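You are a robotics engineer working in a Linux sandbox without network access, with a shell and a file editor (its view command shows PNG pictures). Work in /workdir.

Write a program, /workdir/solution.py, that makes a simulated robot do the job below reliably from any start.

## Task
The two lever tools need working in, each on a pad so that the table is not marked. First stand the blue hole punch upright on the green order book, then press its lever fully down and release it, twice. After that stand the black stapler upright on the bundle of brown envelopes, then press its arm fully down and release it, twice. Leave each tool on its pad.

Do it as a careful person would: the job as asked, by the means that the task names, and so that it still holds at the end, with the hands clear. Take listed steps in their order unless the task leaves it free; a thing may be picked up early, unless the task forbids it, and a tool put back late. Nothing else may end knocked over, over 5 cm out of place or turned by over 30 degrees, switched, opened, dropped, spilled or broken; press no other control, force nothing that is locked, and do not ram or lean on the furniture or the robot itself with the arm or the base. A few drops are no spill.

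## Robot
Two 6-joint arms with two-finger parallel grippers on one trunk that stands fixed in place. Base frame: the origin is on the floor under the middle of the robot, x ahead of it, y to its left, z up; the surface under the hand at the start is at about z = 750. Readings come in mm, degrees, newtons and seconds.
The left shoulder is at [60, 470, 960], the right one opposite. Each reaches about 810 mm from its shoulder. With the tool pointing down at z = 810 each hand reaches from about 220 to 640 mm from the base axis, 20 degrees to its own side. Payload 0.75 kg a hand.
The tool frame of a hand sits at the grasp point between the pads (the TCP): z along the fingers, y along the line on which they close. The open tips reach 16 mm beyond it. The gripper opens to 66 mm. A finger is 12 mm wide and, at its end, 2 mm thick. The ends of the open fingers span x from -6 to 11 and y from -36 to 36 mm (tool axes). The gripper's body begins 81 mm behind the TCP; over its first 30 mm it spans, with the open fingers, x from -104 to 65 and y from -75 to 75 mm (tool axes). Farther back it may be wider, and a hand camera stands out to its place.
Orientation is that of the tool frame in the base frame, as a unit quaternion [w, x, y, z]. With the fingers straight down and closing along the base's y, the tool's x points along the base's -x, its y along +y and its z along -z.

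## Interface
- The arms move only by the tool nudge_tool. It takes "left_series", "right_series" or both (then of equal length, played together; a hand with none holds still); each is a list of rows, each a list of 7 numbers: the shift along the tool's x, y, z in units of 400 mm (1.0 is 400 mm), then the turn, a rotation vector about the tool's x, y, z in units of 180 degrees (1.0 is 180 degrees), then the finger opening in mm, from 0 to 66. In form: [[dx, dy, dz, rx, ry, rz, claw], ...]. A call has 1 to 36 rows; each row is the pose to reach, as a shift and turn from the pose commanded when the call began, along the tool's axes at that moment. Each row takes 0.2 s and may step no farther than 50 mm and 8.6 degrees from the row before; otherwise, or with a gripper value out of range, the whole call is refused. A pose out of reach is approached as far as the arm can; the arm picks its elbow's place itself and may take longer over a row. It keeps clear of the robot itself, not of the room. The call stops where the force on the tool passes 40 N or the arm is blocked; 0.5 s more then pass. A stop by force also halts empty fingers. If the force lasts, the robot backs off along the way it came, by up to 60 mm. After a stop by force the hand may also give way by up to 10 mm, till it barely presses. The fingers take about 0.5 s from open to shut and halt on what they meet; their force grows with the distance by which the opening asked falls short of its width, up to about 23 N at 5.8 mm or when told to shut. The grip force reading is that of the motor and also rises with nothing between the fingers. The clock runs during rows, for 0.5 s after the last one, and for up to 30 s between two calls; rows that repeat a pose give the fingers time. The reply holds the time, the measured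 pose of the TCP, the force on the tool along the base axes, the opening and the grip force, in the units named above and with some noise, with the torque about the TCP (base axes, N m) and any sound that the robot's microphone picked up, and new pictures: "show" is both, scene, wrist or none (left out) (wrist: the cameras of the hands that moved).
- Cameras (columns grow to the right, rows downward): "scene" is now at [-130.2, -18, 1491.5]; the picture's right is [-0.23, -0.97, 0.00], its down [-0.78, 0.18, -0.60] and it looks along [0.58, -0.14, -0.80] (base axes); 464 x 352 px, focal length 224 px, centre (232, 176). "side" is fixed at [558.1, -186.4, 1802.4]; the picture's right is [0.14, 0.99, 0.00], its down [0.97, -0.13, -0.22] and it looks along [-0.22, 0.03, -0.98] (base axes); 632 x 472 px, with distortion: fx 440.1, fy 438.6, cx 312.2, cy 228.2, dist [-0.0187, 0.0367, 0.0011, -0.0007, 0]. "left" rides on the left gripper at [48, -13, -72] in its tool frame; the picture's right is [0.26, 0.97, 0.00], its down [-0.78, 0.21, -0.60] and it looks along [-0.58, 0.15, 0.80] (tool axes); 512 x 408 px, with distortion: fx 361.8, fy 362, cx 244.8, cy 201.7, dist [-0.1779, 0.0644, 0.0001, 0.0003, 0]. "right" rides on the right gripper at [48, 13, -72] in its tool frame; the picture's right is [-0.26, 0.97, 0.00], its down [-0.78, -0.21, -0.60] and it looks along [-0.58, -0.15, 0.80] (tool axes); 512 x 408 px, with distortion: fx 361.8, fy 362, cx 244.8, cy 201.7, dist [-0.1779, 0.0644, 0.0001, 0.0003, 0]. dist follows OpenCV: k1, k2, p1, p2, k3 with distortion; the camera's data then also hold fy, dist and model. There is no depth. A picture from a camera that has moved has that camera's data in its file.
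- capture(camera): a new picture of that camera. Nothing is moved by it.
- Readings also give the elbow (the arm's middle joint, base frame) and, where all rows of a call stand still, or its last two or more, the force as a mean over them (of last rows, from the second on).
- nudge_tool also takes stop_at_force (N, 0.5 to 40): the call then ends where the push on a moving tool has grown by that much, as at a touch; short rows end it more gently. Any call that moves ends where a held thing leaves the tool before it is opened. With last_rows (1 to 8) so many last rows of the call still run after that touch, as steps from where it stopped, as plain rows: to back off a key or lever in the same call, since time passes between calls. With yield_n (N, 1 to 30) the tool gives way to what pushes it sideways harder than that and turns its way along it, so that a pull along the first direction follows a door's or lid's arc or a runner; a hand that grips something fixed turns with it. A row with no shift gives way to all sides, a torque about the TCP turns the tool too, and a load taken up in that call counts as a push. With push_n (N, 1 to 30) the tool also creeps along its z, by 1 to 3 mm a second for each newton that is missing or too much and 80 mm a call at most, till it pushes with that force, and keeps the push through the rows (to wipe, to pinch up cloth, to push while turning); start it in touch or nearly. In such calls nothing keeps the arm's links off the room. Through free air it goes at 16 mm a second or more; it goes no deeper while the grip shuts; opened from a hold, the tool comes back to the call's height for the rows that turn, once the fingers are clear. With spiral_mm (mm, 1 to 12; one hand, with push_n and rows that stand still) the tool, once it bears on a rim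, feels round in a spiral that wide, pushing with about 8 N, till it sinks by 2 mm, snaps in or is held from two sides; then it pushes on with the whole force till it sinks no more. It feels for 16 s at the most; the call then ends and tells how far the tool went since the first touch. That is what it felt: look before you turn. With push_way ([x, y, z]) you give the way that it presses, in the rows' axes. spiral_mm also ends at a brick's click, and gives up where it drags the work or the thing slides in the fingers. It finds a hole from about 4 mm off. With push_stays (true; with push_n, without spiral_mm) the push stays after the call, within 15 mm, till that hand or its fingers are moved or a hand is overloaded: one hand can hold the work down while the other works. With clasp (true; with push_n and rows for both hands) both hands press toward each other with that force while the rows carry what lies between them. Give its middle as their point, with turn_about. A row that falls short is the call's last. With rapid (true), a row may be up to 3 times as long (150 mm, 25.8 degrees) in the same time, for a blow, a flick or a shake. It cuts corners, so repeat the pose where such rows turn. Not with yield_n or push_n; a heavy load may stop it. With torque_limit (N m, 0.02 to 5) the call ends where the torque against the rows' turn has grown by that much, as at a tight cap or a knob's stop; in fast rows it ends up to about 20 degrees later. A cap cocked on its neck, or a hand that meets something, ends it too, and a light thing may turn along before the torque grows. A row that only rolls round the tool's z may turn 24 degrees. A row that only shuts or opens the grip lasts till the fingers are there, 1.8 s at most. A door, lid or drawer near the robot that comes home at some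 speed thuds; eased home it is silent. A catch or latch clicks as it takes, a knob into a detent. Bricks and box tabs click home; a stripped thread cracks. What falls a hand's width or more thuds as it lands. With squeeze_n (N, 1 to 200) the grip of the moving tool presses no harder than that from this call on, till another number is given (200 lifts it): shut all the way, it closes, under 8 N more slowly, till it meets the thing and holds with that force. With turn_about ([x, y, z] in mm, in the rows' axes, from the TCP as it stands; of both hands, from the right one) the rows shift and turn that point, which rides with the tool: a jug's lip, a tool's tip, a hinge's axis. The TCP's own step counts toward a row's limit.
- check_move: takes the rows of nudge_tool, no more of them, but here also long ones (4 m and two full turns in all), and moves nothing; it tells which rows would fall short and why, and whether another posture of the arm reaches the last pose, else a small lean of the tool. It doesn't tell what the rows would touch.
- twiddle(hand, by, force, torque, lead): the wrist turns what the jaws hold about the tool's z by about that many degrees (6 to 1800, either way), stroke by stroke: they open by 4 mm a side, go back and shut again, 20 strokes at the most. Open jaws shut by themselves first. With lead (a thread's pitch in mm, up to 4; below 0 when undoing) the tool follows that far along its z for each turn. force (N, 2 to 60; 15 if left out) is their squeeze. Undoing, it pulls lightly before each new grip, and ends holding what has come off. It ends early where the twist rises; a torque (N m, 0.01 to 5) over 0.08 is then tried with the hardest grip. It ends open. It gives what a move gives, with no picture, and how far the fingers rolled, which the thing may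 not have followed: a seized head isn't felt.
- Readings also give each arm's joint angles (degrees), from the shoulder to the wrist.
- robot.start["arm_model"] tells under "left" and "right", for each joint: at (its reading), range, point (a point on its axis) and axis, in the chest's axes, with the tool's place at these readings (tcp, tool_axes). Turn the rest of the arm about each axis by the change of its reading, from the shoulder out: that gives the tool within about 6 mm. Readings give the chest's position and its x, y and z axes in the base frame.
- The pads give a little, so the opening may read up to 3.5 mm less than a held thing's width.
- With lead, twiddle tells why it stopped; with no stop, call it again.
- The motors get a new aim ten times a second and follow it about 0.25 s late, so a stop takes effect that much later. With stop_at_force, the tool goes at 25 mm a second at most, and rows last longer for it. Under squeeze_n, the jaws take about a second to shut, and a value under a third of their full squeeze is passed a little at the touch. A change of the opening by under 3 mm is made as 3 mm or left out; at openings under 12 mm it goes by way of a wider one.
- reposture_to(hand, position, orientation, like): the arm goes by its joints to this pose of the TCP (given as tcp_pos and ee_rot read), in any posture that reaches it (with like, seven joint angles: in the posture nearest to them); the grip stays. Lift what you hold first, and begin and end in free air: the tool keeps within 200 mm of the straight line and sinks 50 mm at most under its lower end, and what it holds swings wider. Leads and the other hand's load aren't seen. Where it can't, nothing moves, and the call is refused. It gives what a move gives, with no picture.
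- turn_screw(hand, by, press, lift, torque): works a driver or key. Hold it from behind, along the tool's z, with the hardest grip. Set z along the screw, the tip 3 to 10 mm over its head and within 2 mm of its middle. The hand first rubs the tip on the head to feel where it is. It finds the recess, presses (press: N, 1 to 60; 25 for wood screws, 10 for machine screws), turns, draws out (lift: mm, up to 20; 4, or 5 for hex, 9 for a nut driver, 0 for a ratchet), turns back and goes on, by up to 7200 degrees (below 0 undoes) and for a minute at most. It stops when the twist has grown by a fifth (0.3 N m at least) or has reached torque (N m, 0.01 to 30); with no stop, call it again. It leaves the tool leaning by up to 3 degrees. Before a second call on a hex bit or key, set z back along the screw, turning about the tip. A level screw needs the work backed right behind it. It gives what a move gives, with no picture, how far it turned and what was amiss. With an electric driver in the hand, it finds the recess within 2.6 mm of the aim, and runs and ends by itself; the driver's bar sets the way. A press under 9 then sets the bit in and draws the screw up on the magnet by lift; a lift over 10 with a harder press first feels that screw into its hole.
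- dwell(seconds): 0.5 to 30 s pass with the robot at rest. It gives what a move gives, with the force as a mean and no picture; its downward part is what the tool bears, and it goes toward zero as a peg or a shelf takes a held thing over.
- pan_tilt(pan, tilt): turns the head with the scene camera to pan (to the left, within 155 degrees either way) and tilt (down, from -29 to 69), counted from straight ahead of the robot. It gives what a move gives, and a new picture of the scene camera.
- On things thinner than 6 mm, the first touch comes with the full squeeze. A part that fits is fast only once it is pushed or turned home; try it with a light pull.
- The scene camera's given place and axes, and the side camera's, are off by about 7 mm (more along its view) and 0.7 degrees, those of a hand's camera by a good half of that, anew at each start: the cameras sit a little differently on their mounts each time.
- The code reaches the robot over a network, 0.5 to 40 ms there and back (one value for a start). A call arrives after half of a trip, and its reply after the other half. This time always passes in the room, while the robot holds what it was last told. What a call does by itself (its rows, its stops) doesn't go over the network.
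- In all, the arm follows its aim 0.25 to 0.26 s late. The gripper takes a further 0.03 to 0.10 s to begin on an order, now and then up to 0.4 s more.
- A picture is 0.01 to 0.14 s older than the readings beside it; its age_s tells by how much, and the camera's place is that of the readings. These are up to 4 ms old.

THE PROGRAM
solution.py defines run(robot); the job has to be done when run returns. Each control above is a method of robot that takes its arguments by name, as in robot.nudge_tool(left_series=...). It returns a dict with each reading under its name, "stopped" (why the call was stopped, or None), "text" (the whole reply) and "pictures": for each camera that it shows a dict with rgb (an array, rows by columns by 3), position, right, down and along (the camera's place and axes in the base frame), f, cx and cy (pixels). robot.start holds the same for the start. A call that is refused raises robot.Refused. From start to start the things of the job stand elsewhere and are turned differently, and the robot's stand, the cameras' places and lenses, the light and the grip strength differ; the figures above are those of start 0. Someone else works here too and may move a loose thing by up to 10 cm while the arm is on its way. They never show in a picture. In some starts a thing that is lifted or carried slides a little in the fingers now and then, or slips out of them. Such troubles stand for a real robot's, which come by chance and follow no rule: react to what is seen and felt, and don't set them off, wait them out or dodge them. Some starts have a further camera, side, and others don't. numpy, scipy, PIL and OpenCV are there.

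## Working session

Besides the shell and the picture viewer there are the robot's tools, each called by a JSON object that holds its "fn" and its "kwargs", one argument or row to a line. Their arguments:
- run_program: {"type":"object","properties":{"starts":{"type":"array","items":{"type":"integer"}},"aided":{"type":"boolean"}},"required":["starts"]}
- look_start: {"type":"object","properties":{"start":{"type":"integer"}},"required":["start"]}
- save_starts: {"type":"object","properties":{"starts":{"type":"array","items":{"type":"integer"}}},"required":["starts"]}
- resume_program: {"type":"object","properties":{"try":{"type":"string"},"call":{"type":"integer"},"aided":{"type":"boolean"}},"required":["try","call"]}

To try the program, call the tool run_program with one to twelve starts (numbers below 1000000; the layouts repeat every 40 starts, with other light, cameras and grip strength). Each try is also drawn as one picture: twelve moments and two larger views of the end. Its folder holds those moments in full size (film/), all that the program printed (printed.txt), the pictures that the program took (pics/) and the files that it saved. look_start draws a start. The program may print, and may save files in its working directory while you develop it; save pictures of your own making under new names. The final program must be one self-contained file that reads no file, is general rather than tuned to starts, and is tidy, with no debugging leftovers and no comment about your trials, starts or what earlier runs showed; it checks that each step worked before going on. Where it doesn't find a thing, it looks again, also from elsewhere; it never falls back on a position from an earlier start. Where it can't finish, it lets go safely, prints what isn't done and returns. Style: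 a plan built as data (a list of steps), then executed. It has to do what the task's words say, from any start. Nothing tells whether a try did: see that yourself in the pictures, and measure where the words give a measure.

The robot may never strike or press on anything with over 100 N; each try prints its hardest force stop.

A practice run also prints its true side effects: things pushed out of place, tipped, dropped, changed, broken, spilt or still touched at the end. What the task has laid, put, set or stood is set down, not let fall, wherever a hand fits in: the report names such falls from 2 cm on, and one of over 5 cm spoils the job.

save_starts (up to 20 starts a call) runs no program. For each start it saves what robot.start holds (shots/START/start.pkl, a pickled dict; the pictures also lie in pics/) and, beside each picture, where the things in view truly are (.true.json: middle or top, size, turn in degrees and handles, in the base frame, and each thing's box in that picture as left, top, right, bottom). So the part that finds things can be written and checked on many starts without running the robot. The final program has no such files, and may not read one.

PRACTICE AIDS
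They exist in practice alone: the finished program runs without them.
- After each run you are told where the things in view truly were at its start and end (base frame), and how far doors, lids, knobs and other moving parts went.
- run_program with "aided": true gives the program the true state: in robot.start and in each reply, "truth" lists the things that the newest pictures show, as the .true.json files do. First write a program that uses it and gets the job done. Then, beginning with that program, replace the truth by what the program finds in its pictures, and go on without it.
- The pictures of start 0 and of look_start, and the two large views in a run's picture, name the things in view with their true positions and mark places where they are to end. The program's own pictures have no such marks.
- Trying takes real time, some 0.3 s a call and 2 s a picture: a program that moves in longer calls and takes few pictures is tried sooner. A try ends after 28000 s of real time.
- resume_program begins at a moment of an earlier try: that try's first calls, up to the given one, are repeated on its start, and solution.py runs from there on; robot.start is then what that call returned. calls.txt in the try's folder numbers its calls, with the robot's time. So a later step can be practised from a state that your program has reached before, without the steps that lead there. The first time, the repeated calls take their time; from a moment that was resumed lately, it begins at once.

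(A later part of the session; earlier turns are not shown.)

```bash
cd /workdir; cat src/a_geo.py src/b_things.py src/c_vision.py
```

```text
"""Stand the hole punch and the stapler on their pads and work each lever twice.

Lengths are in mm and angles in degrees, in the robot's base frame, unless a name says otherwise.
The pose of a thing is the array [x, y, yaw, z of its underside].
"""
import itertools
import math
from collections import Counter
from dataclasses import dataclass
from functools import cached_property, partial

import cv2
import numpy as np
from scipy.spatial.transform import Rotation

TABLE_Z = 750.0
PLATFORM_FRONT, PLATFORM_TOP = 180, 835     # the plate on which the arms stand
UP = np.array([0.0, 0.0, 1.0])
SIDES = ("left", "right")


class Setback(Exception):
    """A step did not work; the message says what was seen or felt."""


# ---------------------------------------------------------------- geometry

def unit(v):
    return np.asarray(v, float) / np.linalg.norm(v)


def wrap(angle, period=360):
    return (angle + period / 2) % period - period / 2


def from_rotvec(v):
    return Rotation.from_rotvec(v).as_matrix()


def to_rotvec(R):
    return Rotation.from_matrix(R).as_rotvec()


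def about(axis, degrees):
    """Rotation matrices about the x (0), y (1) or z (2) axis, for one angle or an array of them."""
    a = np.radians(degrees)
    i, j = (axis + 1) % 3, (axis + 2) % 3
    R = np.zeros(np.shape(a) + (3, 3))
    R[..., axis, axis] = 1
    R[..., i, i] = R[..., j, j] = np.cos(a)
    R[..., j, i] = np.sin(a)
    R[..., i, j] = -np.sin(a)
    return R


def aimed(heading, pitch, roll):
    """Tool orientation whose fingers point along a heading, so many degrees below level."""
    return about(2, heading) @ about(1, 90 + np.asarray(pitch)) @ about(2, roll)


def straight(p0, R0, p1, R1, step, turn_step):
    """Evenly spaced poses after one pose up to another, no farther apart than the steps."""
    turn = to_rotvec(R1 @ R0.T)
    count = max(1, math.ceil(math.dist(p0, p1) / step), math.ceil(math.degrees(np.linalg.norm(turn)) / turn_step))
    shares = np.arange(1, count + 1)[:, None] / count
    return p0 + shares * (p1 - p0), from_rotvec(shares * turn) @ R0


def origin(pose):
    return np.array([pose[0], pose[1], pose[3]])


def placed(points, pose):
    return np.asarray(points, float) @ about(2, pose[2]).T + origin(pose)


def same_place(a, b, within):
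    """Whether two poses are alike; the two ends of a thing aren't told apart."""
    return math.dist(a[:2], b[:2]) < within and abs(wrap(a[2] - b[2], 180)) < 15 and a[3] == b[3]


def lattice(xs, ys, zs):
    return np.array(list(itertools.product(xs, ys, zs)), float)


def ramp(value, zero, one):
    return np.clip((value - zero) / (one - zero), 0, 1)


# ---------------------------------------------------------------- the things

def slab(x0, x1, y0, y1, z0, z1, radius, bevel):
    """Corners of a box with rounded uprights and a bevelled top."""
    centres = [(x1 - radius, y1 - radius), (x0 + radius, y1 - radius),
               (x0 + radius, y0 + radius), (x1 - radius, y0 + radius)]
    return np.array([[x + r * math.cos(a), y + r * math.sin(a), z]
                     for r, z in ((radius, z0), (radius, z1 - bevel), (radius - bevel, z1))
                     for k, (x, y) in enumerate(centres)
                     for a in np.radians(90 * k + np.arange(0, 91, 30))])


def punch_shape():
    ribs = [lattice((-half, half), (y,), (top - thick, top)) for half, y, top, thick in
            ((54, 31, 39, 3), (54, 16, 51, 7), (54, -4, 61.5, 8), (54, -24, 68, 8), (53.5, -44, 73, 8),
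             (28, -48, 73, 8))]
    lever = [np.vstack(ribs[k:k + n]) for k, n in ((0, 2), (1, 2), (2, 2), (3, 3))]
    return [slab(-57.5, 57.5, -52.5, 52.5, 1, 15.5, 7, 2), slab(-52.5, 52.5, 0, 45, 15.5, 37, 4, 2)] + lever


def stapler_shape():
    sections = ((-68, 11.5, 45, 53), (-56, 16, 43.5, 57), (-35, 17, 41.5, 58), (0, 17, 37.5, 55.5),
                (35, 17, 34, 49), (66, 17, 30.5, 41), (71.5, 12, 30, 37))
    arm = [[x, sign * y, z] for x, half, low, top in sections for sign in (-1, 1) for y, z in
           ((half - 2, low), (half, low + 3), (half, max(low + 3, top - 6.5)), (0.7 * half, top))]
    return [slab(-75, 75, -19, 19, 1, 7.5, 12, 3), slab(43, 66.5, -15, 15, 7.5, 32, 3, 0), np.array(arm)]


@dataclass(frozen=True, eq=False)
class Thing:
    name: str
    size: tuple             # along its own x, y and z
    parts: list             # convex point sets that make up its outline
    symmetry: int           # the turn after which its outline is the same
    stamp: tuple = ()       # where it bears a red stamp
    blue_top: tuple = ()    # points that look blue while it stands upright
    slender: bool = False   # its two ends look alike in a view along it

    def solid(self, pose):
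        return placed(np.vstack(self.parts), pose)


def top_layer(x, y, z):
    return [lattice((-x / 2, x / 2), (-y / 2, y / 2), (z - 4, z))]


BOOK = Thing("order book", (150, 210, 13), top_layer(150, 210, 13), 180)
ENVELOPES = Thing("bundle of envelopes", (221, 111, 14), top_layer(221, 111, 14), 180, stamp=(82, 32))
PUNCH = Thing("hole punch", (115, 105, 73), punch_shape(), 360,
              blue_top=tuple((x, y, z) for x in (-35, 0, 35) for y, z in ((16, 51), (-4, 61.5), (-24, 68), (-38, 72))))
STAPLER = Thing("stapler", (150, 38, 58), stapler_shape(), 360, slender=True)
THINGS = (PUNCH, STAPLER, BOOK, ENVELOPES)


@dataclass(frozen=True, eq=False)
class Grip:
    """A pose of the hand on a thing, in the thing's own frame."""
    point: tuple
    heading: float
    pitch: float
    roll: float
    level_pitch: float      # the hand's pitch at which the thing hangs level
    cost: float
    slide: float = 0        # by how much the thing works out of the fingers as it is lifted

    def on(self, pose, pitch=None):
        return placed(self.point, pose), aimed(pose[2] + self.heading, self.pitch if pitch is None else pitch, self.roll)


def punch_grips():
    """The punch is too wide for the jaws, so its lever is pinched: at the front, a corner or a side.

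    Where the hand is steeper than the lever, the punch tilts by as much as it is lifted.
    """
    places = ((0, (0, -32, 68), 14.5), (20, (14, -33, 68), 14.5), (40, (30, -30, 67), 14.5),
              (65, (40, -21, 63.5), 16.5), (90, (40, -17, 62), 18))     # slant, point, slope of the lever
    grips = []
    for (slant, point, slope), sign, roll in itertools.product(places, (1, -1), (90, -90)):
        R = about(0, -slope) @ aimed(90 + sign * slant, 0, roll)
        heading, level = math.degrees(math.atan2(R[1, 2], R[0, 2])), -math.degrees(math.asin(R[2, 2]))
        twist = math.degrees(to_rotvec(aimed(heading, level, 0).T @ R)[2])
        grips += [Grip((sign * point[0], *point[1:]), heading, pitch, twist, level,
                       cost=slant / 50 + (pitch - level) / 25, slide=(pitch - 5) / 3)
                  for pitch in (17, 24, 33, 44, 54, 64) if slant or sign > 0]
    return grips


def stapler_grips():
    """The stapler is taken across its arm, with the hand upright or leaning along it.

    A hand that leans far takes it off its middle, which keeps the hand's camera clear of its end.
    """
    ways = ((0, 0, 2, (90, 75, 65, 55)), (180, 0, 2, (90, 75, 65, 55, 47, 40)), (0, 0, -6, (43, 32)), (180, 0, 8, (32,)),
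            (0, 180, 2, (90, 75, 65, 55, 47, 40)), (180, 180, 2, (90, 75, 65, 55, 47, 40)))     # heading, roll, x, pitches
    return [Grip((x, 0, 43), heading, pitch, roll, pitch, (90 - pitch) / 80 + roll / 900 + abs(x - 2) / 7)
            for heading, roll, x, pitches in ways for pitch in pitches]


@dataclass(frozen=True, eq=False)
class Tool:
    """How a lever tool is held and worked. Points are in the thing's own frame."""
    thing: Thing
    pad: Thing
    weight: float           # in the measure of ARM_WEIGHT
    grips: list
    hover: tuple            # by how much it is carried over other things, and over the bare table
    landing_tilts: tuple    # by how much it may lean as it is set down
    opening: float          # of the fingers before the grip
    held_width: tuple       # least and greatest opening while it is held
    press_point: tuple
    stroke: tuple           # the way that the press point goes
    press_opening: float
    press_force: float      # N; safely more than its spring takes


PUNCH_TOOL = Tool(PUNCH, BOOK, weight=0.93, grips=punch_grips(), hover=(16, 13), landing_tilts=(0, 7, 14), opening=54,
                  held_width=(4, 16), press_point=(0, -32, 70.5), stroke=(0, -7, -18.5), press_opening=0, press_force=18)
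STAPLER_TOOL = Tool(STAPLER, ENVELOPES, weight=0.61, grips=stapler_grips(), hover=(26, 20), landing_tilts=(0,), opening=66,
                    held_width=(26, 42), press_point=(-30, 0, 57.5), stroke=(-4, 0, -14), press_opening=13, press_force=12)
TOOLS = (PUNCH_TOOL, STAPLER_TOOL)

# ---------------------------------------------------------------- seeing

def sample(image, uv):
    """The image's values at an array of points."""
    grid = uv.astype(np.float32, copy=False).reshape(-1, uv.shape[-2], 2)
    return cv2.remap(image, grid, None, cv2.INTER_LINEAR).reshape(uv.shape[:-1] + image.shape[2:])


@dataclass
class Camera:
    """A camera's place as well as it is known."""
    eye: np.ndarray
    axes: np.ndarray
    slope: np.ndarray       # how its shift and turn depend on the robot's faults
    allowed: np.ndarray     # the shift and turn that have been allowed for
    doubt: np.ndarray       # the covariance of what may be left


class View:
    """A picture without distortion, with a map for each thing of how much the pixels look like it."""

    def __init__(self, picture, find_camera, arm=None):
        self.find_camera, self.camera = find_camera, find_camera()
        self.known = set()      # the things that have been found in it
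        self.undistort(picture, *((1, 24) if arm else (2, 0)))
        if arm:
            for sign in (-1, 1):
                finger = np.vstack([lattice((-11, 11), sign * (arm.width / 2 + np.array([-5, 7])), (21,)),
                                    lattice((-22, 22), sign * (arm.width / 2 + np.array([-6, 42])), (-35,))])
                self.hide(arm.p + finger @ arm.R.T)
        self.classify(close_up=arm is not None)
        if self.camera.eye[2] > PLATFORM_TOP:
            pixels = np.dstack(np.indices(self.clear.shape)[::-1])
            self.clear[self.ground(pixels, PLATFORM_TOP)[..., 0] < PLATFORM_FRONT + 8] = 0

    def undistort(self, picture, zoom, border):
        rgb = picture["rgb"]
        rows, columns = rgb.shape[:2]
        self.f = picture["f"] * zoom
        self.centre = np.array([picture["cx"], picture["cy"]]) * zoom + border
        lens = np.array([[picture["f"], 0, picture["cx"]],
                         [0, picture.get("fy", picture["f"]), picture["cy"]], [0, 0, 1.0]])
        ideal = np.array([[self.f, 0, self.centre[0]], [0, self.f, self.centre[1]], [0, 0, 1]])
        u, v = cv2.initUndistortRectifyMap(lens, np.array(picture.get("dist", np.zeros(5)), float), None, ideal,
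                                           (columns * zoom + 2 * border, rows * zoom + 2 * border), cv2.CV_32F)
        self.rgb = cv2.remap(cv2.GaussianBlur(rgb.astype(np.float32), (0, 0), 0.6), u, v, cv2.INTER_LINEAR,
                             borderMode=cv2.BORDER_REPLICATE)
        self.clear = ((u > 1) & (u < columns - 2) & (v > 1) & (v < rows - 2)).astype(np.uint8)

    def classify(self, close_up):
        """Colours are judged against the table's wood and the greys in view, which takes out exposure and cast."""
        r, g, b = np.moveaxis(self.rgb + 8, 2, 0)
        r = r + ramp(r, 248, 258) * np.maximum(g * (g / b) ** 0.45 - r, 0)      # restores red that is clipped
        warm, light = np.log(r / b), np.log(r + g + b)
        wood = (warm > 0.35) & (r > g) & (g > b) & (r > 70)
        if wood.sum() < 500:
            wood = self.clear > 0
        wood_warm = float(np.median(warm[wood]))
        greys = warm[(np.abs(warm - wood_warm + 0.8) < 0.35) & (g < 1.2 * r)]
        cast = float(np.clip(np.median(greys) if len(greys) else 0, wood_warm - 0.92, wood_warm - 0.62))
        r, b, warm = r * math.exp(-cast / 2), b * math.exp(cast / 2), warm - cast
        yellow = np.maximum(r, g) - b
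        yellow /= max(float(np.median(yellow[wood])), 20)
        light -= float(np.median(light[wood]))
        green = ramp(np.log(g / r), 0.03, 0.17) * ramp(np.log(g / b), 0.05, 0.19) * ramp(np.log(g / b), 1.25, 0.95)
        if close_up:
            glare = cv2.morphologyEx(ramp(light, -0.3, 0.0), cv2.MORPH_OPEN, np.ones((15, 15), np.uint8))
            dull = ramp(yellow, 0.55, 0.15) + np.minimum(ramp(warm, 0.5, 0.15), ramp(yellow, 0.7, 0.4))
            dark = 0.5 * dull * (1 - glare) * (1 - green)
        else:
            dark = ramp(yellow, 0.8, 0.35) * ramp(light, 0.05, -0.3) * (1 - green)
        exposed = ramp(light, -0.9, -0.5) * ramp(g, 268, 256)
        self.backdrop = np.maximum(ramp(warm, 0.12, 0.3), green)
        self.wood = ramp(warm, 0.2, 0.35) * ramp(light, -1.0, -0.7) * (1 - green)
        self.blue = ramp(warm, 0.02, -0.15)
        self.red = ramp(np.log(r * b / g ** 2) - float(np.median(np.log(r * b / g ** 2)[wood])), 0.2, 0.45)
        self.evidence = {
            BOOK: green,
            ENVELOPES: 1.5 * ramp(warm, 0.82, 0.34) * ramp(warm, 0.15, 0.3) * exposed * (1 - green),
            PUNCH: np.maximum(dark, ramp(warm, 0.05, -0.1) * (1 - green)),
            STAPLER: dark * ramp(warm, -0.45, -0.25)}

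    def hide(self, points, error=None):
        hull = cv2.convexHull(np.clip(self.project(points, error), -5e3, 5e3).astype(np.int32))
        cv2.fillConvexPoly(self.clear, hull, 0)

    def project(self, points, error=None):
        """Pixels of points; error is the shift and turn by which the camera is off its assumed place."""
        eye, axes = self.camera.eye, self.camera.axes
        seen = (points - eye) @ axes if error is None else (points - eye - error[:3]) @ (from_rotvec(error[3:]) @ axes)
        return seen[..., :2] / np.maximum(seen[..., 2:], 5) * self.f + self.centre

    def ground(self, uv, z):
        """Where the rays through pixels meet the level z; far ahead for those that don't."""
        eye, rays = self.camera.eye, np.insert((uv - self.centre) / self.f, 2, 1, axis=-1) @ self.camera.axes.T
        return np.where(rays[..., 2:] < -0.01, eye + rays * (z - eye[2]) / np.minimum(rays[..., 2:], -0.01), 1e5)

    def scale(self, point):
        """Pixels to a millimetre at a point."""
        return self.f / max(math.dist(point, self.camera.eye), 100)

    def hide_thing(self, thing, sighting):
        points = thing.solid(sighting.pose)
        self.hide(points + 0.08 * (points - points.mean(0)), sighting.error)


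def outline(view, thing, pose, error=None, gap=4):
    """Points of the thing that lie on its outline in the view, and the outward normals there."""
    hulls = []
    for part in thing.parts:
        uv = view.project(placed(part, pose), error)
        order = cv2.convexHull(uv.astype(np.float32), returnPoints=False)[:, 0]
        edge = np.roll(uv[order], -1, 0) - uv[order]
        length = np.linalg.norm(edge, axis=1) + 1e-9
        hulls.append((part[order], uv[order], length, np.c_[edge[:, 1], -edge[:, 0]] / length[:, None]))
    points, normals = [], []
    for k, (corners, uv, length, normal) in enumerate(hulls):
        way = np.r_[0, np.cumsum(length)]
        at = np.arange(gap / 2, way[-1], max(gap, way[-1] / 400))
        i = np.searchsorted(way, at) - 1
        j = (i + 1) % len(corners)
        share = ((at - way[i]) / length[i])[:, None]
        outside = uv[i] * (1 - share) + uv[j] * share + 2.5 * normal[i]
        free = np.ones(len(at), bool)
        for _, other, _, other_normal in hulls[:k] + hulls[k + 1:]:
            free &= (outside @ other_normal.T - (other * other_normal).sum(1)).max(1) > 0
        points.append((corners[i] * (1 - share) + corners[j] * share)[free])
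        normals.append(normal[i][free])
    return np.vstack(points), np.vstack(normals)


def find_edges(view, thing, uv, normals, reach, band=4):
    """For each outline point: how far out the thing's edge lies, how distinct it is, and whether it is in view."""
    steps = np.arange(-reach - band, reach + band + 1)
    lines = uv[:, None] + normals[:, None] * steps[None, :, None]
    n = 2 * reach + 1
    total = np.c_[np.zeros(len(uv)), np.cumsum(sample(view.evidence[thing], lines), 1)]
    drop = (total[:, band:band + n] - total[:, :n] - total[:, 2 * band + 1:] + total[:, band + 1:band + 1 + n]) / band
    colour = sample(view.rgb, lines)
    sharp = (np.linalg.norm(colour[:, band + 1:band + 1 + n] - colour[:, band - 1:band - 1 + n], axis=2)
             / (colour[:, band:band + n].sum(2) / 6 + 60))
    sharp /= sharp.max(1, keepdims=True) + 0.1
    clear = sample(view.clear, lines)[:, band:band + n] > 0
    score = np.maximum(drop, 0) * (0.15 + sharp) * np.exp(-0.5 * (steps[band:band + n] / (0.8 * reach)) ** 2) * clear
    row, best = np.arange(len(uv)), np.clip(score.argmax(1), 1, n - 2)
    before, peak, after = (score[row, best + k] for k in (-1, 0, 1))
    offset = best - reach + np.clip(0.5 * (before - after) / np.minimum(before - 2 * peak + after, -1e-6), -1, 1)
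    seen = clear[:, reach]
    return offset, np.clip(drop[row, best], 0, 1) * (seen & clear[row, best - 1] & clear[row, best + 1]), seen


@dataclass
class Sighting:
    pose: np.ndarray
    match: float            # how well the outline lies on distinct edges, 0 to 1
    seen: float             # the share of the outline that is in view
    camera: Camera
    error: np.ndarray       # of the camera's place
    reading: np.ndarray     # x, y, yaw and the camera's error as the edges alone have them
    spread: np.ndarray      # the covariance of that


def fit(view, thing, pose):
    """Pull the thing's outline onto the edges in the view, correcting the camera's place along with it."""
    z, prior = pose[3], np.r_[pose[:3], np.zeros(6)]
    slack = np.diag(1 / np.repeat([200, 60, 200, 0.5], [2, 1, 3, 3]) ** 2)
    stiffness = slack.copy()
    stiffness[3:, 3:] = np.linalg.inv(view.camera.doubt)
    state = prior.copy()
    for reach in (30, 22)[:2 * (view.scale(origin(pose)) > 1.4)] + (16, 12, 8, 6, 4, 4):
        points, normals = outline(view, thing, np.r_[state[:3], z], state[3:])

        def pixels(s):
            return view.project(placed(points, np.r_[s[:3], z]), s[3:])

        uv = pixels(state)
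        offset, weight, seen = find_edges(view, thing, uv, normals, reach)
        slope = np.stack([((pixels(state + nudge) - uv) * normals).sum(1) / nudge.sum()
                          for nudge in np.diag([0.1] * 6 + [1e-3] * 3)], 1)
        scale, miss = reach / 4, offset
        for leniency in (3, 1, 1, 1, 1):
            w = weight / (1 + (miss / (scale * leniency)) ** 2) / (2 * scale) ** 2
            firmness = slope.T @ (slope * w[:, None])
            change = np.linalg.solve(firmness + stiffness, slope.T @ (w * offset) - stiffness @ (state - prior))
            miss = offset - slope @ change
        state = state + change
    pose, error = np.r_[state[:2], wrap(state[2]), z], state[3:]
    spread = np.linalg.inv(firmness + slack)
    reading = np.r_[pose[:3], error] + spread @ slope.T @ (w * miss)
    if len(thing.parts) > 1:
        weight = weight * sample(view.backdrop, pixels(state) + 7 * normals)
    match = (weight * np.exp(-0.5 * (miss / 2) ** 2)).sum() / max(seen.sum(), 0.6 * len(seen))
    match = match * surface_match(view, thing, pose, error) - 0.005 * error @ stiffness[3:, 3:] @ error
    return Sighting(pose, match, seen.mean(), view.camera, error, reading, spread)


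def surface_match(view, thing, pose, error):
    """Whether what lies inside the outline looks like the thing, 0 to 1."""
    def values(image, points):
        return sample(image, view.project(placed(points, pose), error))

    if len(thing.parts) > 1:
        body = np.vstack([part.mean(0) + share * (part - part.mean(0)) for part in thing.parts for share in (0.3, 0.55, 0.8)])
    else:
        body = lattice(np.linspace(-0.42, 0.42, 9), np.linspace(-0.42, 0.42, 9), (1,)) * thing.size
    clear = values(view.clear, body)
    match = min(1, (values(view.evidence[thing], body) * clear).sum() / max(clear.sum(), 1) / 0.7)
    if thing.blue_top:
        clear = values(view.clear, thing.blue_top) > 0
        match *= np.median(values(view.blue, thing.blue_top)[clear]) if clear.sum() > 2 else 0.7
    if thing.stamp:
        patch = lattice((-10, 0, 10), (-10, 0, 10), thing.size[2:])
        corners = np.vstack([patch + sign * np.r_[thing.stamp, 0] for sign in (1, -1)])
        match *= 0.5 + 0.5 * max(values(view.red, corners).max(), 0.6 * (1 - values(view.clear, corners).min()))
    return match


def scan(view, thing, centre, radius, yaws):
    """For each yaw, the pose near the centre at which the outline has the most contrast, with that contrast."""
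    scale = view.scale(centre)
    blurred = cv2.GaussianBlur(np.where(view.clear > 0, view.evidence[thing] - 0.5, 0).astype(np.float32),
                               (0, 0), 3 * scale)
    span = np.arange(-radius, radius + 1, 8)
    shifts = lattice(span, span, (0,))
    found = []
    for yaw in yaws:
        pose = np.array([centre[0], centre[1], yaw, centre[2]])
        points, normals = outline(view, thing, pose, gap=12 * scale)
        uv = view.project(placed(points, pose) + shifts[:, None])
        contrast = (sample(blurred, uv - 6 * scale * normals) - sample(blurred, uv + 6 * scale * normals)).mean(1)
        pose[:2] += shifts[contrast.argmax(), :2]
        found.append((contrast.max(), pose))
    return found


def search(view, thing, centres, radius, yaws=None, tries=6):
    """Sightings of the thing around the given places, the best first."""
    if yaws is None:
        yaws = np.arange(0, thing.symmetry, 12)
    found = [hit for centre in centres for hit in scan(view, thing, centre, radius, yaws)]
    starts = []
    for _, pose in sorted(found, key=lambda hit: -hit[0]):
        if len(starts) < tries and all(math.dist(pose[:2], other[:2]) > 40
                                       or abs(wrap(pose[2] - other[2], thing.symmetry)) > 30 for other in starts):
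            starts.append(pose)
    sightings = [fit(view, thing, pose) for pose in starts]
    if thing.symmetry == 360:
        sightings.append(fit(view, thing, max(sightings, key=lambda sighting: sighting.match).pose + [0, 0, 180, 0]))
    return sorted(sightings, key=lambda sighting: -sighting.match)
```

```bash
cd /workdir; cat src/d_arm.py src/d2_scene.py src/e_plan.py
```

```text
# ---------------------------------------------------------------- the arms' reach and the room

SHOULDERS = {"left": np.array([60, 470, 960.0]), "right": np.array([60, -470, 960.0])}
UPPER_ARM, FOREARM, WRIST_TO_TCP, ELBOW_BEND = 305.9, 300.0, 199.7, 11.3
JOINT_LOW = np.array([-172, -100, 28, -172, -102, -172.0])
JOINT_HIGH = np.array([172, 67, 172, 172, 122, 172.0])
JOINT_SOFTNESS = np.array([1, 1, 0.45, 2.15, 2.15, 0])          # against the shoulder's
JOINT_FRICTION = np.array([0.16, 0.55, 0.43, 0.27, 0.29, 0.25])     # degrees by which a joint trails its aim
JOINT_DRAG = np.array([0, 0.43, 0.26, 0, 0, 0])                 # and further, for each degree that it sags
ARM_WEIGHT = np.array([1.43, 1.2, 0.85])    # at elbow, wrist and TCP, as degrees of sag for each metre of lever
NEWTON = 0.21                               # in the same measure
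MIRROR = {"left": np.array([-1, 1, 1, -1, 1, -1]), "right": np.ones(6)}     # joint readings to the angles used here
CAMERAS = {side: (np.array([48, 13 * s, -72.0]), unit([-0.42, -0.11 * s, 0.92]))     # place and best line of sight
           for side, s in (("left", -1), ("right", 1))}
FINGERS = np.vstack([lattice((0,), (-36, 36), (16,)), lattice((-15, 15), (-55, 55), (-35,))])
PALM = np.vstack([lattice((-104, -48, 8, 65), (-75, -25, 25, 75), (-81, -115)), lattice((65,), (-35, 35), (-60,)),
                  lattice((-32, 32), (-32, 32), (-160, -200, -235))])
HAND = np.vstack([FINGERS, PALM])


def forward(side, q):
    """TCP, tool orientation, elbow and wrist for joint angles (..., 6)."""
    swivel = about(2, q[..., 0])
    elbow = SHOULDERS[side] + (swivel @ about(1, q[..., 1] + ELBOW_BEND))[..., 2] * UPPER_ARM
    forearm = swivel @ about(1, q[..., 1] + q[..., 2])
    wrist = elbow + forearm[..., 2] * FOREARM
    R = forearm @ about(2, q[..., 3]) @ about(1, q[..., 4]) @ about(2, q[..., 5])
    return wrist + R[..., 2] * WRIST_TO_TCP, R, elbow, wrist


def postures(side, p, R):
    """The two sets of joint angles (..., 2, 6) for tool poses, with the wrist bent either way."""
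    x, y, z = np.moveaxis(p - R[..., 2] * WRIST_TO_TCP - SHOULDERS[side], -1, 0)
    bend = np.arccos(np.clip((x * x + y * y + z * z - UPPER_ARM ** 2 - FOREARM ** 2) / (2 * UPPER_ARM * FOREARM), -1, 1))
    lean = np.arctan2(np.hypot(x, y), z) - np.arctan2(FOREARM * np.sin(bend), UPPER_ARM + FOREARM * np.cos(bend))
    q1, q2, q3 = np.degrees(np.arctan2(y, x)), np.degrees(lean) - ELBOW_BEND, np.degrees(bend) + ELBOW_BEND
    M = np.swapaxes(about(2, q1) @ about(1, q2 + q3), -1, -2) @ R
    q4 = np.degrees(np.arctan2(M[..., 1, 2], M[..., 0, 2]))
    q5 = np.degrees(np.arccos(np.clip(M[..., 2, 2], -1, 1)))
    q6 = np.degrees(np.arctan2(M[..., 2, 1], -M[..., 2, 0]))
    return np.stack([np.stack([q1, q2, q3, q4, q5, q6], -1),
                     np.stack([q1, q2, q3, wrap(q4 + 180), -q5, wrap(q6 + 180)], -1)], -2)


def strain(q):
    """Cost of postures: it grows near the joints' limits, full stretch and a straight wrist."""
    margin = np.minimum(q - JOINT_LOW, JOINT_HIGH - q)
    cost = (ramp(margin, 18, 0) ** 2).sum(-1) + ramp(q[..., 2], 65, 28) ** 2 + ramp(np.abs(q[..., 4]), 18, 0) ** 2
    return np.where((margin > 0).all(-1), cost, np.inf)


def follow(side, p, R, q):
    """Joint angles along a path of tool poses that begins near the posture q."""
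    path = []
    for pair in postures(side, p, R):
        q = pair[np.abs(pair - q).sum(1).argmin()]
        path.append(q)


def slopes(side, q):
    """How elbow, wrist and TCP move for each degree of each joint: (3 points, 6 joints, xyz)."""
    def points(angles):
        p, _, elbow, wrist = forward(side, angles)
        return np.stack([elbow, wrist, p])

    return (points(q + 0.01 * np.eye(6)) - points(q[None])) / 0.01


def trailing(side, q, way, weight):
    """By how much the joints fall short of their aim under the weight and against friction, when going this way."""
    levers = -np.degrees(slopes(side, q)[..., 2]) / 1000
    sag = (ARM_WEIGHT + [0, 0, weight]) @ levers * JOINT_SOFTNESS + [0, 0.2, 0, 0, 0, 0]
    return way * (JOINT_FRICTION + JOINT_DRAG * np.abs(sag)) - sag


def give(side, q):
    """How the tool is displaced by each newton that pushes it up."""
    slope = slopes(side, q)[2]
    return np.degrees(slope[:, 2]) / 1000 * NEWTON * JOINT_SOFTNESS @ slope


def carried(points, p, R):
    """Points of the tool frame for an array of tool poses."""
    return p[..., None, :] + points @ np.swapaxes(R, -1, -2)


def arm_bulk(side, q):
    """Convex point sets that enclose the arm."""
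    p, R, elbow, wrist = forward(side, q)
    cube = lattice(*[(-38, 38)] * 3)
    links = [np.vstack([a + cube, b + cube]) for a, b in ((SHOULDERS[side], elbow), (elbow, wrist))]
    return links + [carried(PALM, p, R), carried(np.vstack([FINGERS, lattice((-25, 25), (-70, 70), (-81,))]), p, R)]


class Room:
    """A map of how high things reach, a little widened."""
    CELL, CORNER, SHAPE = 6, np.array([-300, -1000]), (240, 334)
    CLUTTER_HEIGHT = 35

    def __init__(self, clutter, solids):
        x = self.cells()[..., 0]
        height = np.where(x < PLATFORM_FRONT, PLATFORM_TOP, TABLE_Z + self.CLUTTER_HEIGHT * clutter).astype(np.float32)
        columns = [shoulder + lattice((-70, 70), (-70, 70), (60,)) for shoulder in SHOULDERS.values()]
        for solid in solids + columns + [lattice((-300, -30), (-110, 110), (1600,))]:
            layer = np.zeros_like(height)
            corners = np.round((solid[:, :2] - self.CORNER) / self.CELL).astype(np.int32)
            cv2.fillConvexPoly(layer, cv2.convexHull(corners[:, ::-1].copy()), float(solid[:, 2].max()))
            height = np.maximum(height, layer)
        self.height = cv2.dilate(height, cv2.getStructuringElement(cv2.MORPH_ELLIPSE, (5, 5)))

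    @classmethod
    def cells(cls):
        xy = np.moveaxis(np.indices(cls.SHAPE), 0, 2) * cls.CELL + cls.CORNER
        return np.dstack([xy, np.full(cls.SHAPE, TABLE_Z)])

    def clearance(self, points):
        """The least height of each set of points (..., n, 3) over what lies under it."""
        cell = np.clip(np.round((points[..., :2] - self.CORNER) / self.CELL).astype(int), 0, np.array(self.SHAPE) - 1)
        return (points[..., 2] - self.height[cell[..., 0], cell[..., 1]]).min(-1)

    def crowding(self, p, R, wanted=25, least=0, points=HAND):
        """Cost of tool poses for leaving less room than wanted."""
        room = self.clearance(carried(points, p, R))
        return np.where(room >= least, 2 * ramp(room, wanted, least) ** 2, np.inf)



# ---------------------------------------------------------------- keeping track

def robust_solution(groups, weights, certain):
    """Least squares over weighted groups of equations (rows, values), in which a group that disagrees loses its say."""
    for tolerance in (16, 8, 4, 4, 4, 4):
        rows, values = (np.concatenate([certain[k]] + [w * group[k] for w, group in zip(weights, groups)])
                        for k in (0, 1))
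        covariance = np.linalg.inv(rows.T @ rows)
        solution = covariance @ (rows.T @ values)
        weights = np.array([1 / (1 + ((a @ solution - b) ** 2).mean() / tolerance) for a, b in groups])
    return solution, covariance


class Scene:
    """Where the things are, and how the robot is off its readings: both are solved from all sightings together.

    The robot's faults are the shift and turn (radians) of each camera on its mount and the offsets of the joints.
    """
    FAULTS = {"scene": slice(0, 6), "left": slice(6, 18), "right": slice(18, 30)}
    USUAL = np.r_[4, 4, 6, [0.008] * 3, np.tile([2.5, 2.5, 4, 0.005, 0.005, 0.005, 1, 0.5, 0.6, 2.7, 1.5, 2.5], 2)]
    JITTER = np.diag(np.r_[1, 1, 0.5, [1] * 3, [0.003] * 3] ** 2)       # of a sighting's reading, beyond its spread
    CREEP = np.array([1, 1, 0.5])       # of a thing that seems to stay put between two sightings

    def __init__(self):
        self.poses = {}
        self.faults, self.covariance = np.zeros(len(self.USUAL)), np.diag(self.USUAL ** 2)
        self.records = []               # thing, sighting, and the number of its previous sighting in that place
        self.latest = {}                # the number of the last sighting of each thing that has been left alone since

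    def joint_offsets(self, side):
        return self.faults[self.FAULTS[side]][6:]

    def camera(self, name, picture, angles=None):
        """The camera that took a picture; angles are the joint readings of the arm that bears it."""
        u, _, vt = np.linalg.svd(np.c_[picture["right"], picture["down"], picture["along"]])

        def place(faults):
            own = faults[self.FAULTS[name]]
            eye, axes = picture["position"] + u @ vt @ own[:3], u @ vt @ from_rotvec(own[3:6])
            if angles is None:
                return eye, axes
            (p0, p1), (R0, R1), _, _ = forward(name, np.array([angles, angles + own[6:]]))
            return p1 + R1 @ R0.T @ (eye - p0), R1 @ R0.T @ axes

        eye, axes = place(self.faults)
        nudged = [place(self.faults + nudge) for nudge in 1e-4 * np.eye(len(self.faults))]
        slope = np.array([np.r_[e - eye, to_rotvec(a @ axes.T)] for e, a in nudged]).T / 1e-4
        return Camera(eye, axes, slope, slope @ self.faults, slope @ self.covariance @ slope.T + 4 * self.JITTER[3:, 3:])

    def assume(self, thing, pose):
        """Take a thing to be at a pose where it hasn't been sighted; None if its place is unknown."""
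        self.latest.pop(thing, None)
        self.poses.pop(thing, None)
        if pose is not None:
            self.poses[thing] = pose

    def learn(self, thing, sighting):
        """Add a sighting, and solve anew."""
        stayed = thing in self.latest and same_place(self.records[self.latest[thing]][1].pose, sighting.pose, 70)
        self.records.append((thing, sighting, self.latest[thing] if stayed else None))
        self.latest[thing] = len(self.records) - 1
        count = len(self.faults)
        unknowns = np.eye(count + 3 * len(self.records))        # the faults, then a correction to each sighted pose
        faults, corrections = unknowns[:count], unknowns[count:].reshape(len(self.records), 3, -1)
        groups, weights = [], []
        for correction, (_, now, previous) in zip(corrections, self.records):
            whiten = np.linalg.inv(np.linalg.cholesky(16 * now.spread + self.JITTER))
            groups.append((whiten @ np.vstack([correction, now.camera.slope @ faults]),
                           whiten @ (now.reading - np.r_[now.pose[:3], -now.camera.allowed])))
            weights.append(1)
            if previous is not None:
                x, y, yaw, _ = self.records[previous][1].pose - now.pose
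                gap = [x, y, wrap(yaw, 180)] / self.CREEP
                groups.append(((correction - corrections[previous]) / self.CREEP[:, None], gap))
                weights.append(1 / max(1, np.linalg.norm(gap)))     # a wide gap may mean that the thing was moved
        solution, covariance = robust_solution(groups, weights, (faults / self.USUAL[:, None], np.zeros(count)))
        self.faults, self.covariance = solution[:count], covariance[:count, :count]
        for sighted, number in self.latest.items():
            self.poses[sighted] = self.records[number][1].pose + np.r_[corrections[number] @ solution, 0]

# ---------------------------------------------------------------- planning

RUN_UP = 65         # from which the fingers go straight onto a tool


@dataclass(frozen=True)
class Hold:
    tool: Tool
    side: str
    grip: Grip

    @cached_property
    def load(self):
        """Points that enclose the hanging thing, in the tool frame."""
        x, y, z = self.tool.thing.size
        box = lattice(*(np.linspace(-side / 2, side / 2, 2 + side // 30) for side in (x, y)), (0, z / 2))
        return (box - self.grip.point) @ aimed(self.grip.heading, self.grip.level_pitch, self.grip.roll)

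    def settling(self, R):
        """How the TCP shifts as the thing, hanging in that orientation, comes down flat about its lowest edge."""
        up = R @ aimed(self.grip.heading, self.grip.level_pitch, self.grip.roll)[2]
        lowest = R @ self.load[(self.load @ R[2]).argmin()]
        return lowest - from_rotvec(np.cross(up, UP)) @ lowest


@dataclass
class Carry:
    hold: Hold
    q: np.ndarray           # the posture at the grip
    p: np.ndarray           # the path of the TCP, from over the grip to over the goal
    R: np.ndarray
    joints: np.ndarray
    states: np.ndarray      # x, y, heading and pitch of the hand along the path
    goal: np.ndarray        # the pose in which the thing is left
    cost: float


def pad_margin(tool, pose, pad_pose):
    """How far the tool's foot keeps inside the pad's edges."""
    foot = (placed(tool.thing.parts[0], pose) - origin(pad_pose)) @ about(2, pad_pose[2])
    return (np.array(tool.pad.size[:2]) / 2 - np.abs(foot[:, :2]).max(0)).min()


def pad_goals(tool, pad_pose):
    """Poses for the tool on its pad, in the middle or a little nearer, each with a cost for leaving little margin."""
    poses = [pad_pose + [-nearer, 0, turn, tool.pad.size[2]] for turn in np.arange(0, 360, 7.5) for nearer in (0, 14)]
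    margins = np.array([pad_margin(tool, pose, pad_pose) for pose in poses])
    costs = (margins.max() - margins) / 30 + np.maximum(16 - margins, 0) / 7
    return [(cost + (pad_pose[0] - pose[0]) / 40, pose) for cost, pose in zip(costs, poses)]


def laden_strain(q, drawing_in=False):
    """Near full stretch the joints' friction under a load passes for a collision, above all as the arm draws in."""
    return strain(q) + 4 * ramp(q[..., 2] - 10 * drawing_in, 66, 42) ** 2


def landings(hold, room, goals):
    """The ways to set the held tool down at one of the goals: (cost, pose of the thing, pitch of the hand)."""
    options = [(cost + tilt / 10, pose, hold.grip.level_pitch + tilt)
               for cost, pose in goals for tilt in hold.tool.landing_tilts]
    p, R = map(np.array, zip(*(hold.grip.on(pose, pitch) for _, pose, pitch in options)))
    extra = laden_strain(postures(hold.side, p, R)).min(-1) + room.crowding(p, R, 22, 8, PALM)
    return sorted(((cost + more, pose, pitch) for (cost, pose, pitch), more in zip(options, extra) if more < np.inf),
                  key=lambda landing: landing[0])


def carry_states(start, end, bow, lead):
    """x, y, heading and pitch from start to end, bowing sideways; a lead over 1 puts the change of pitch off."""
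    change = end - start
    s = np.linspace(0, 1, 2 + int(max(np.hypot(*change[:2]) / 14, abs(change[2]) / 4, abs(change[3]) / 2, 2)))
    aside = np.array([-change[1], change[0]]) / max(np.hypot(*change[:2]), 1)
    xy = start[:2] + np.outer(s, change[:2]) + np.outer(np.sin(np.pi * s), bow * aside)
    return np.c_[xy, start[2] + s * change[2], start[3] + s ** lead * change[3]]


def low_path(hold, states, room):
    """Tool poses that keep hand and load just clear of the room, and the load's height over the table."""
    p, R = np.c_[states[:, :2], np.zeros(len(states))], aimed(states[:, 2], states[:, 3], hold.grip.roll)
    load = carried(hold.load, p, R)
    on_table, on_top = TABLE_Z - load[..., 2].min(-1), -room.clearance(load)
    needed = np.maximum(on_top + np.where(on_top > on_table + 1, *hold.tool.hover), 14 - room.clearance(carried(HAND, p, R)))
    steps = np.arange(len(p))
    p[:, 2] = (needed - 7 * np.abs(steps[:, None] - steps)).max(1)
    return p, R, p[:, 2] - on_table


def best_carry(hold, q, start, landing, room, bound=np.inf):
    """The best path for a held tool from start (x, y, heading, pitch) to a landing, if one costs under the bound."""
    base, goal, pitch = landing
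    best = None
    p, R = hold.grip.on(goal, pitch)
    spot = (p - hold.settling(R) - hold.grip.slide * R[:, 2])[:2]
    turn = wrap(goal[2] + hold.grip.heading - start[2])
    for bow, by, lead in itertools.product((0, 60, -60, 120, -120), (turn, turn - math.copysign(360, turn)), (0.55, 1, 2)):
        cost = base + abs(bow) / 150 + abs(by) / 200 + lead / 20
        if cost >= bound or abs(by) > 270 or (lead > 0.6 and pitch == start[3]):
            continue
        states = carry_states(start, np.r_[spot, start[2] + by, pitch], bow, lead)
        p, R, height = low_path(hold, states, room)
        joints = follow(hold.side, p, R, q)
        steps = np.abs(np.diff(joints, axis=0, prepend=[q])).max(1)
        if steps[0] > 45 or steps[1:].max() > 20:
            continue
        tilt = states[:, 3] - hold.grip.level_pitch
        excess = height - hold.tool.hover[1]
        cost += 0.5 * laden_strain(joints, np.gradient(joints[:, 2]) > 0.2).max()
        cost += max(excess.max() - 22, 0) / 20 + (excess * tilt).max() / 600
        if cost < bound:
            best, bound = Carry(hold, q, p, R, joints, states, goal, cost), cost
    return best


def cheapest_carry(options, rooms):
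    """The best carry among options (hold, posture, start, landing), or None."""
    best = None
    for hold, q, start, landing in sorted(options, key=lambda option: option[3][0])[:400]:
        best = best_carry(hold, q, start, landing, rooms[hold.side], best.cost if best else np.inf) or best
    return best


def draw_out(thing, pose):
    """How far forward a thing has to go before it can be lifted past the robot's platform."""
    return max(0.0, PLATFORM_FRONT + 28 - placed(thing.parts[0], pose)[:, 0].min())


def plan_carry(tool, pose, goals, rooms, penalties):
    """The best way to take the tool from its pose to one of the goals, or None. Some holds may bear penalties."""
    options = []
    for side, grip in itertools.product(SIDES, tool.grips):
        hold = Hold(tool, side, grip)
        p, R = grip.on(pose)
        way = p - np.outer(np.linspace(0, RUN_UP, 4), R[:, 2])
        turned = np.broadcast_to(R, (len(way), 3, 3))
        cost = grip.cost + rooms[side].crowding(way, turned, 25, 8, PALM).max() + penalties[hold]
        start = np.r_[p[0] + draw_out(tool.thing, pose), p[1], pose[2] + grip.heading, grip.pitch]
        ends = None
        for q in postures(side, p, R):
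            joints = follow(side, way, turned, q)
            grip_cost = cost + max(strain(joints).max(), laden_strain(q, True))
            if grip_cost < np.inf and np.abs(np.diff(joints, axis=0)).max() < 30:
                ends = landings(hold, rooms[side], goals) if ends is None else ends
                options += [(hold, q, start, (grip_cost + more, goal, pitch)) for more, goal, pitch in ends]
    return cheapest_carry(options, rooms)


def plan_stopover(tool, poses, rooms, penalties):
    """A carry to a free place on the table from which the pad is well reached, with the cost of both legs."""
    here, goals = poses[tool.thing], pad_goals(tool, poses[tool.pad])
    places = [here[:2]] + [here[:2] + share * (poses[other][:2] - here[:2])
                           for other in THINGS if other is not tool.thing for share in (0.3, 0.55)]
    x, y, _ = tool.thing.size
    foot = lattice(np.linspace(-x / 2 - 10, x / 2 + 10, 7), np.linspace(-y / 2 - 20, y / 2 + 20, 5), (1,))
    stops = []
    for place, yaw in itertools.product(places, range(0, 360 // len({g.heading % 180 for g in tool.grips}), 45)):
        stop = np.r_[place, yaw, TABLE_Z]
        if place[0] > 330 and rooms["left"].clearance(placed(foot, stop)) > 0:
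            onward = plan_carry(tool, stop, goals, rooms, Counter())
            stops += [(onward.cost + 1.5, stop)] if onward else []
    return plan_carry(tool, here, stops, rooms, penalties) if stops else None


@dataclass
class Station:
    """A pose of a hand, with the posture for it."""
    side: str
    p: np.ndarray
    R: np.ndarray
    q: np.ndarray
    cost: float


def cheapest_station(side, p, R, cost, near):
    """The best among tool poses with costs, for an arm that comes from the posture near."""
    q = postures(side, p, R)
    total = cost[:, None] + strain(q) + np.abs(q - near).max(-1) / 150
    i, j = np.unravel_index(total.argmin(), total.shape)
    return Station(side, p[i], R[i], q[i, j], total[i, j])


def plan_look(side, room, target, distance, near, across=None, avoid=()):
    """A pose from which the hand's camera looks down on the target.

    With across, the view should cross that heading; it should differ from the lines of sight to avoid.
    """
    heading, pitch, roll, stretch = np.array(list(itertools.product(
        range(0, 360, 15), range(30, 115, 10), (0, 90, 180, -90), (1, 0.85, 1.2)))).T
    R = aimed(heading, pitch, roll)
    eye, sight = CAMERAS[side]
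    line = R @ sight
    p = target - R @ eye - line * (distance * stretch)[:, None]
    elevation = -np.degrees(np.arcsin(line[:, 2]))
    cost = room.crowding(p, R, 45, 25) + 2 * np.abs(stretch - 1) + (np.maximum(52 - elevation, 0) / 18) ** 2
    ray = target - line[:, None] * (distance * stretch)[:, None, None] * np.linspace(0.4, 1, 6)[:, None]
    cost[room.clearance(ray) < 15] = np.inf
    if across is not None:
        cost += 3 * ramp(np.abs(line @ about(2, across)[:, 1]), 0.5, 0)
    for other in avoid:
        cost += 4 * ramp(line @ other, 0.75, 1)
    return cheapest_station(side, p, R, cost, near)


def plan_press(tool, pose, side, room, near):
    """The hand's pose with its fingertips on the lever."""
    turn, pitch = np.array(list(itertools.product(range(0, 360, 10), (90, 80, 70, 60, 50, 42, 35, 28)))).T
    R = aimed(pose[2] + turn, pitch, 0)
    p = placed(tool.press_point, pose) - R @ np.array([0, 0, 16.0]) - R[..., 0] * 5 * (pitch < 85)[:, None]
    cost = (90 - pitch) / 50 + room.crowding(p - 25 * UP, R, 25, 8, PALM)
    for height in (40, -45):
        cost = cost + strain(postures(side, p + height * UP, R)).min(-1)
    if tool.press_opening:
        cost = cost + 2.5 * np.sin(np.radians(turn)) ** 2       # the fingertips straddle a narrow arm
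    return cheapest_station(side, p, R, cost, near)


def plan_travel(side, room, start, goal):
    """Postures that take an empty hand from start to goal, raising the shoulder as far as the room needs."""
    def room_along(a, b):
        p, R, _, _ = forward(side, np.linspace(a, b, 25))
        return room.clearance(carried(HAND, p, R)).min()

    def raised(q):
        least = min(room_along(q, q) - 3, 15)
        return [up for up in (q - [0, by, 0, 0, 0, 0] for by in (0, 6, 13, 22, 35))
                if up[1] > min(JOINT_LOW[1], q[1] - 1) and room_along(q, up) >= least]

    routes = [(start[1] - a[1] + goal[1] - b[1], [a, b]) for a in raised(start) for b in raised(goal)]
    routes += [(cost + 100, [a, np.r_[(a[0] + b[0]) / 2, -10, 85, (a[3:] + b[3:]) / 2], b]) for cost, (a, b) in routes]
    for least in (30, min(room_along(start, start), 18) - 3):
        for _, route in sorted(routes, key=lambda r: r[0]):
            if all(room_along(a, b) >= least for a, b in zip(route, route[1:])):
                return route + [goal]
    raise Setback("the %s arm finds no free way" % side)
```

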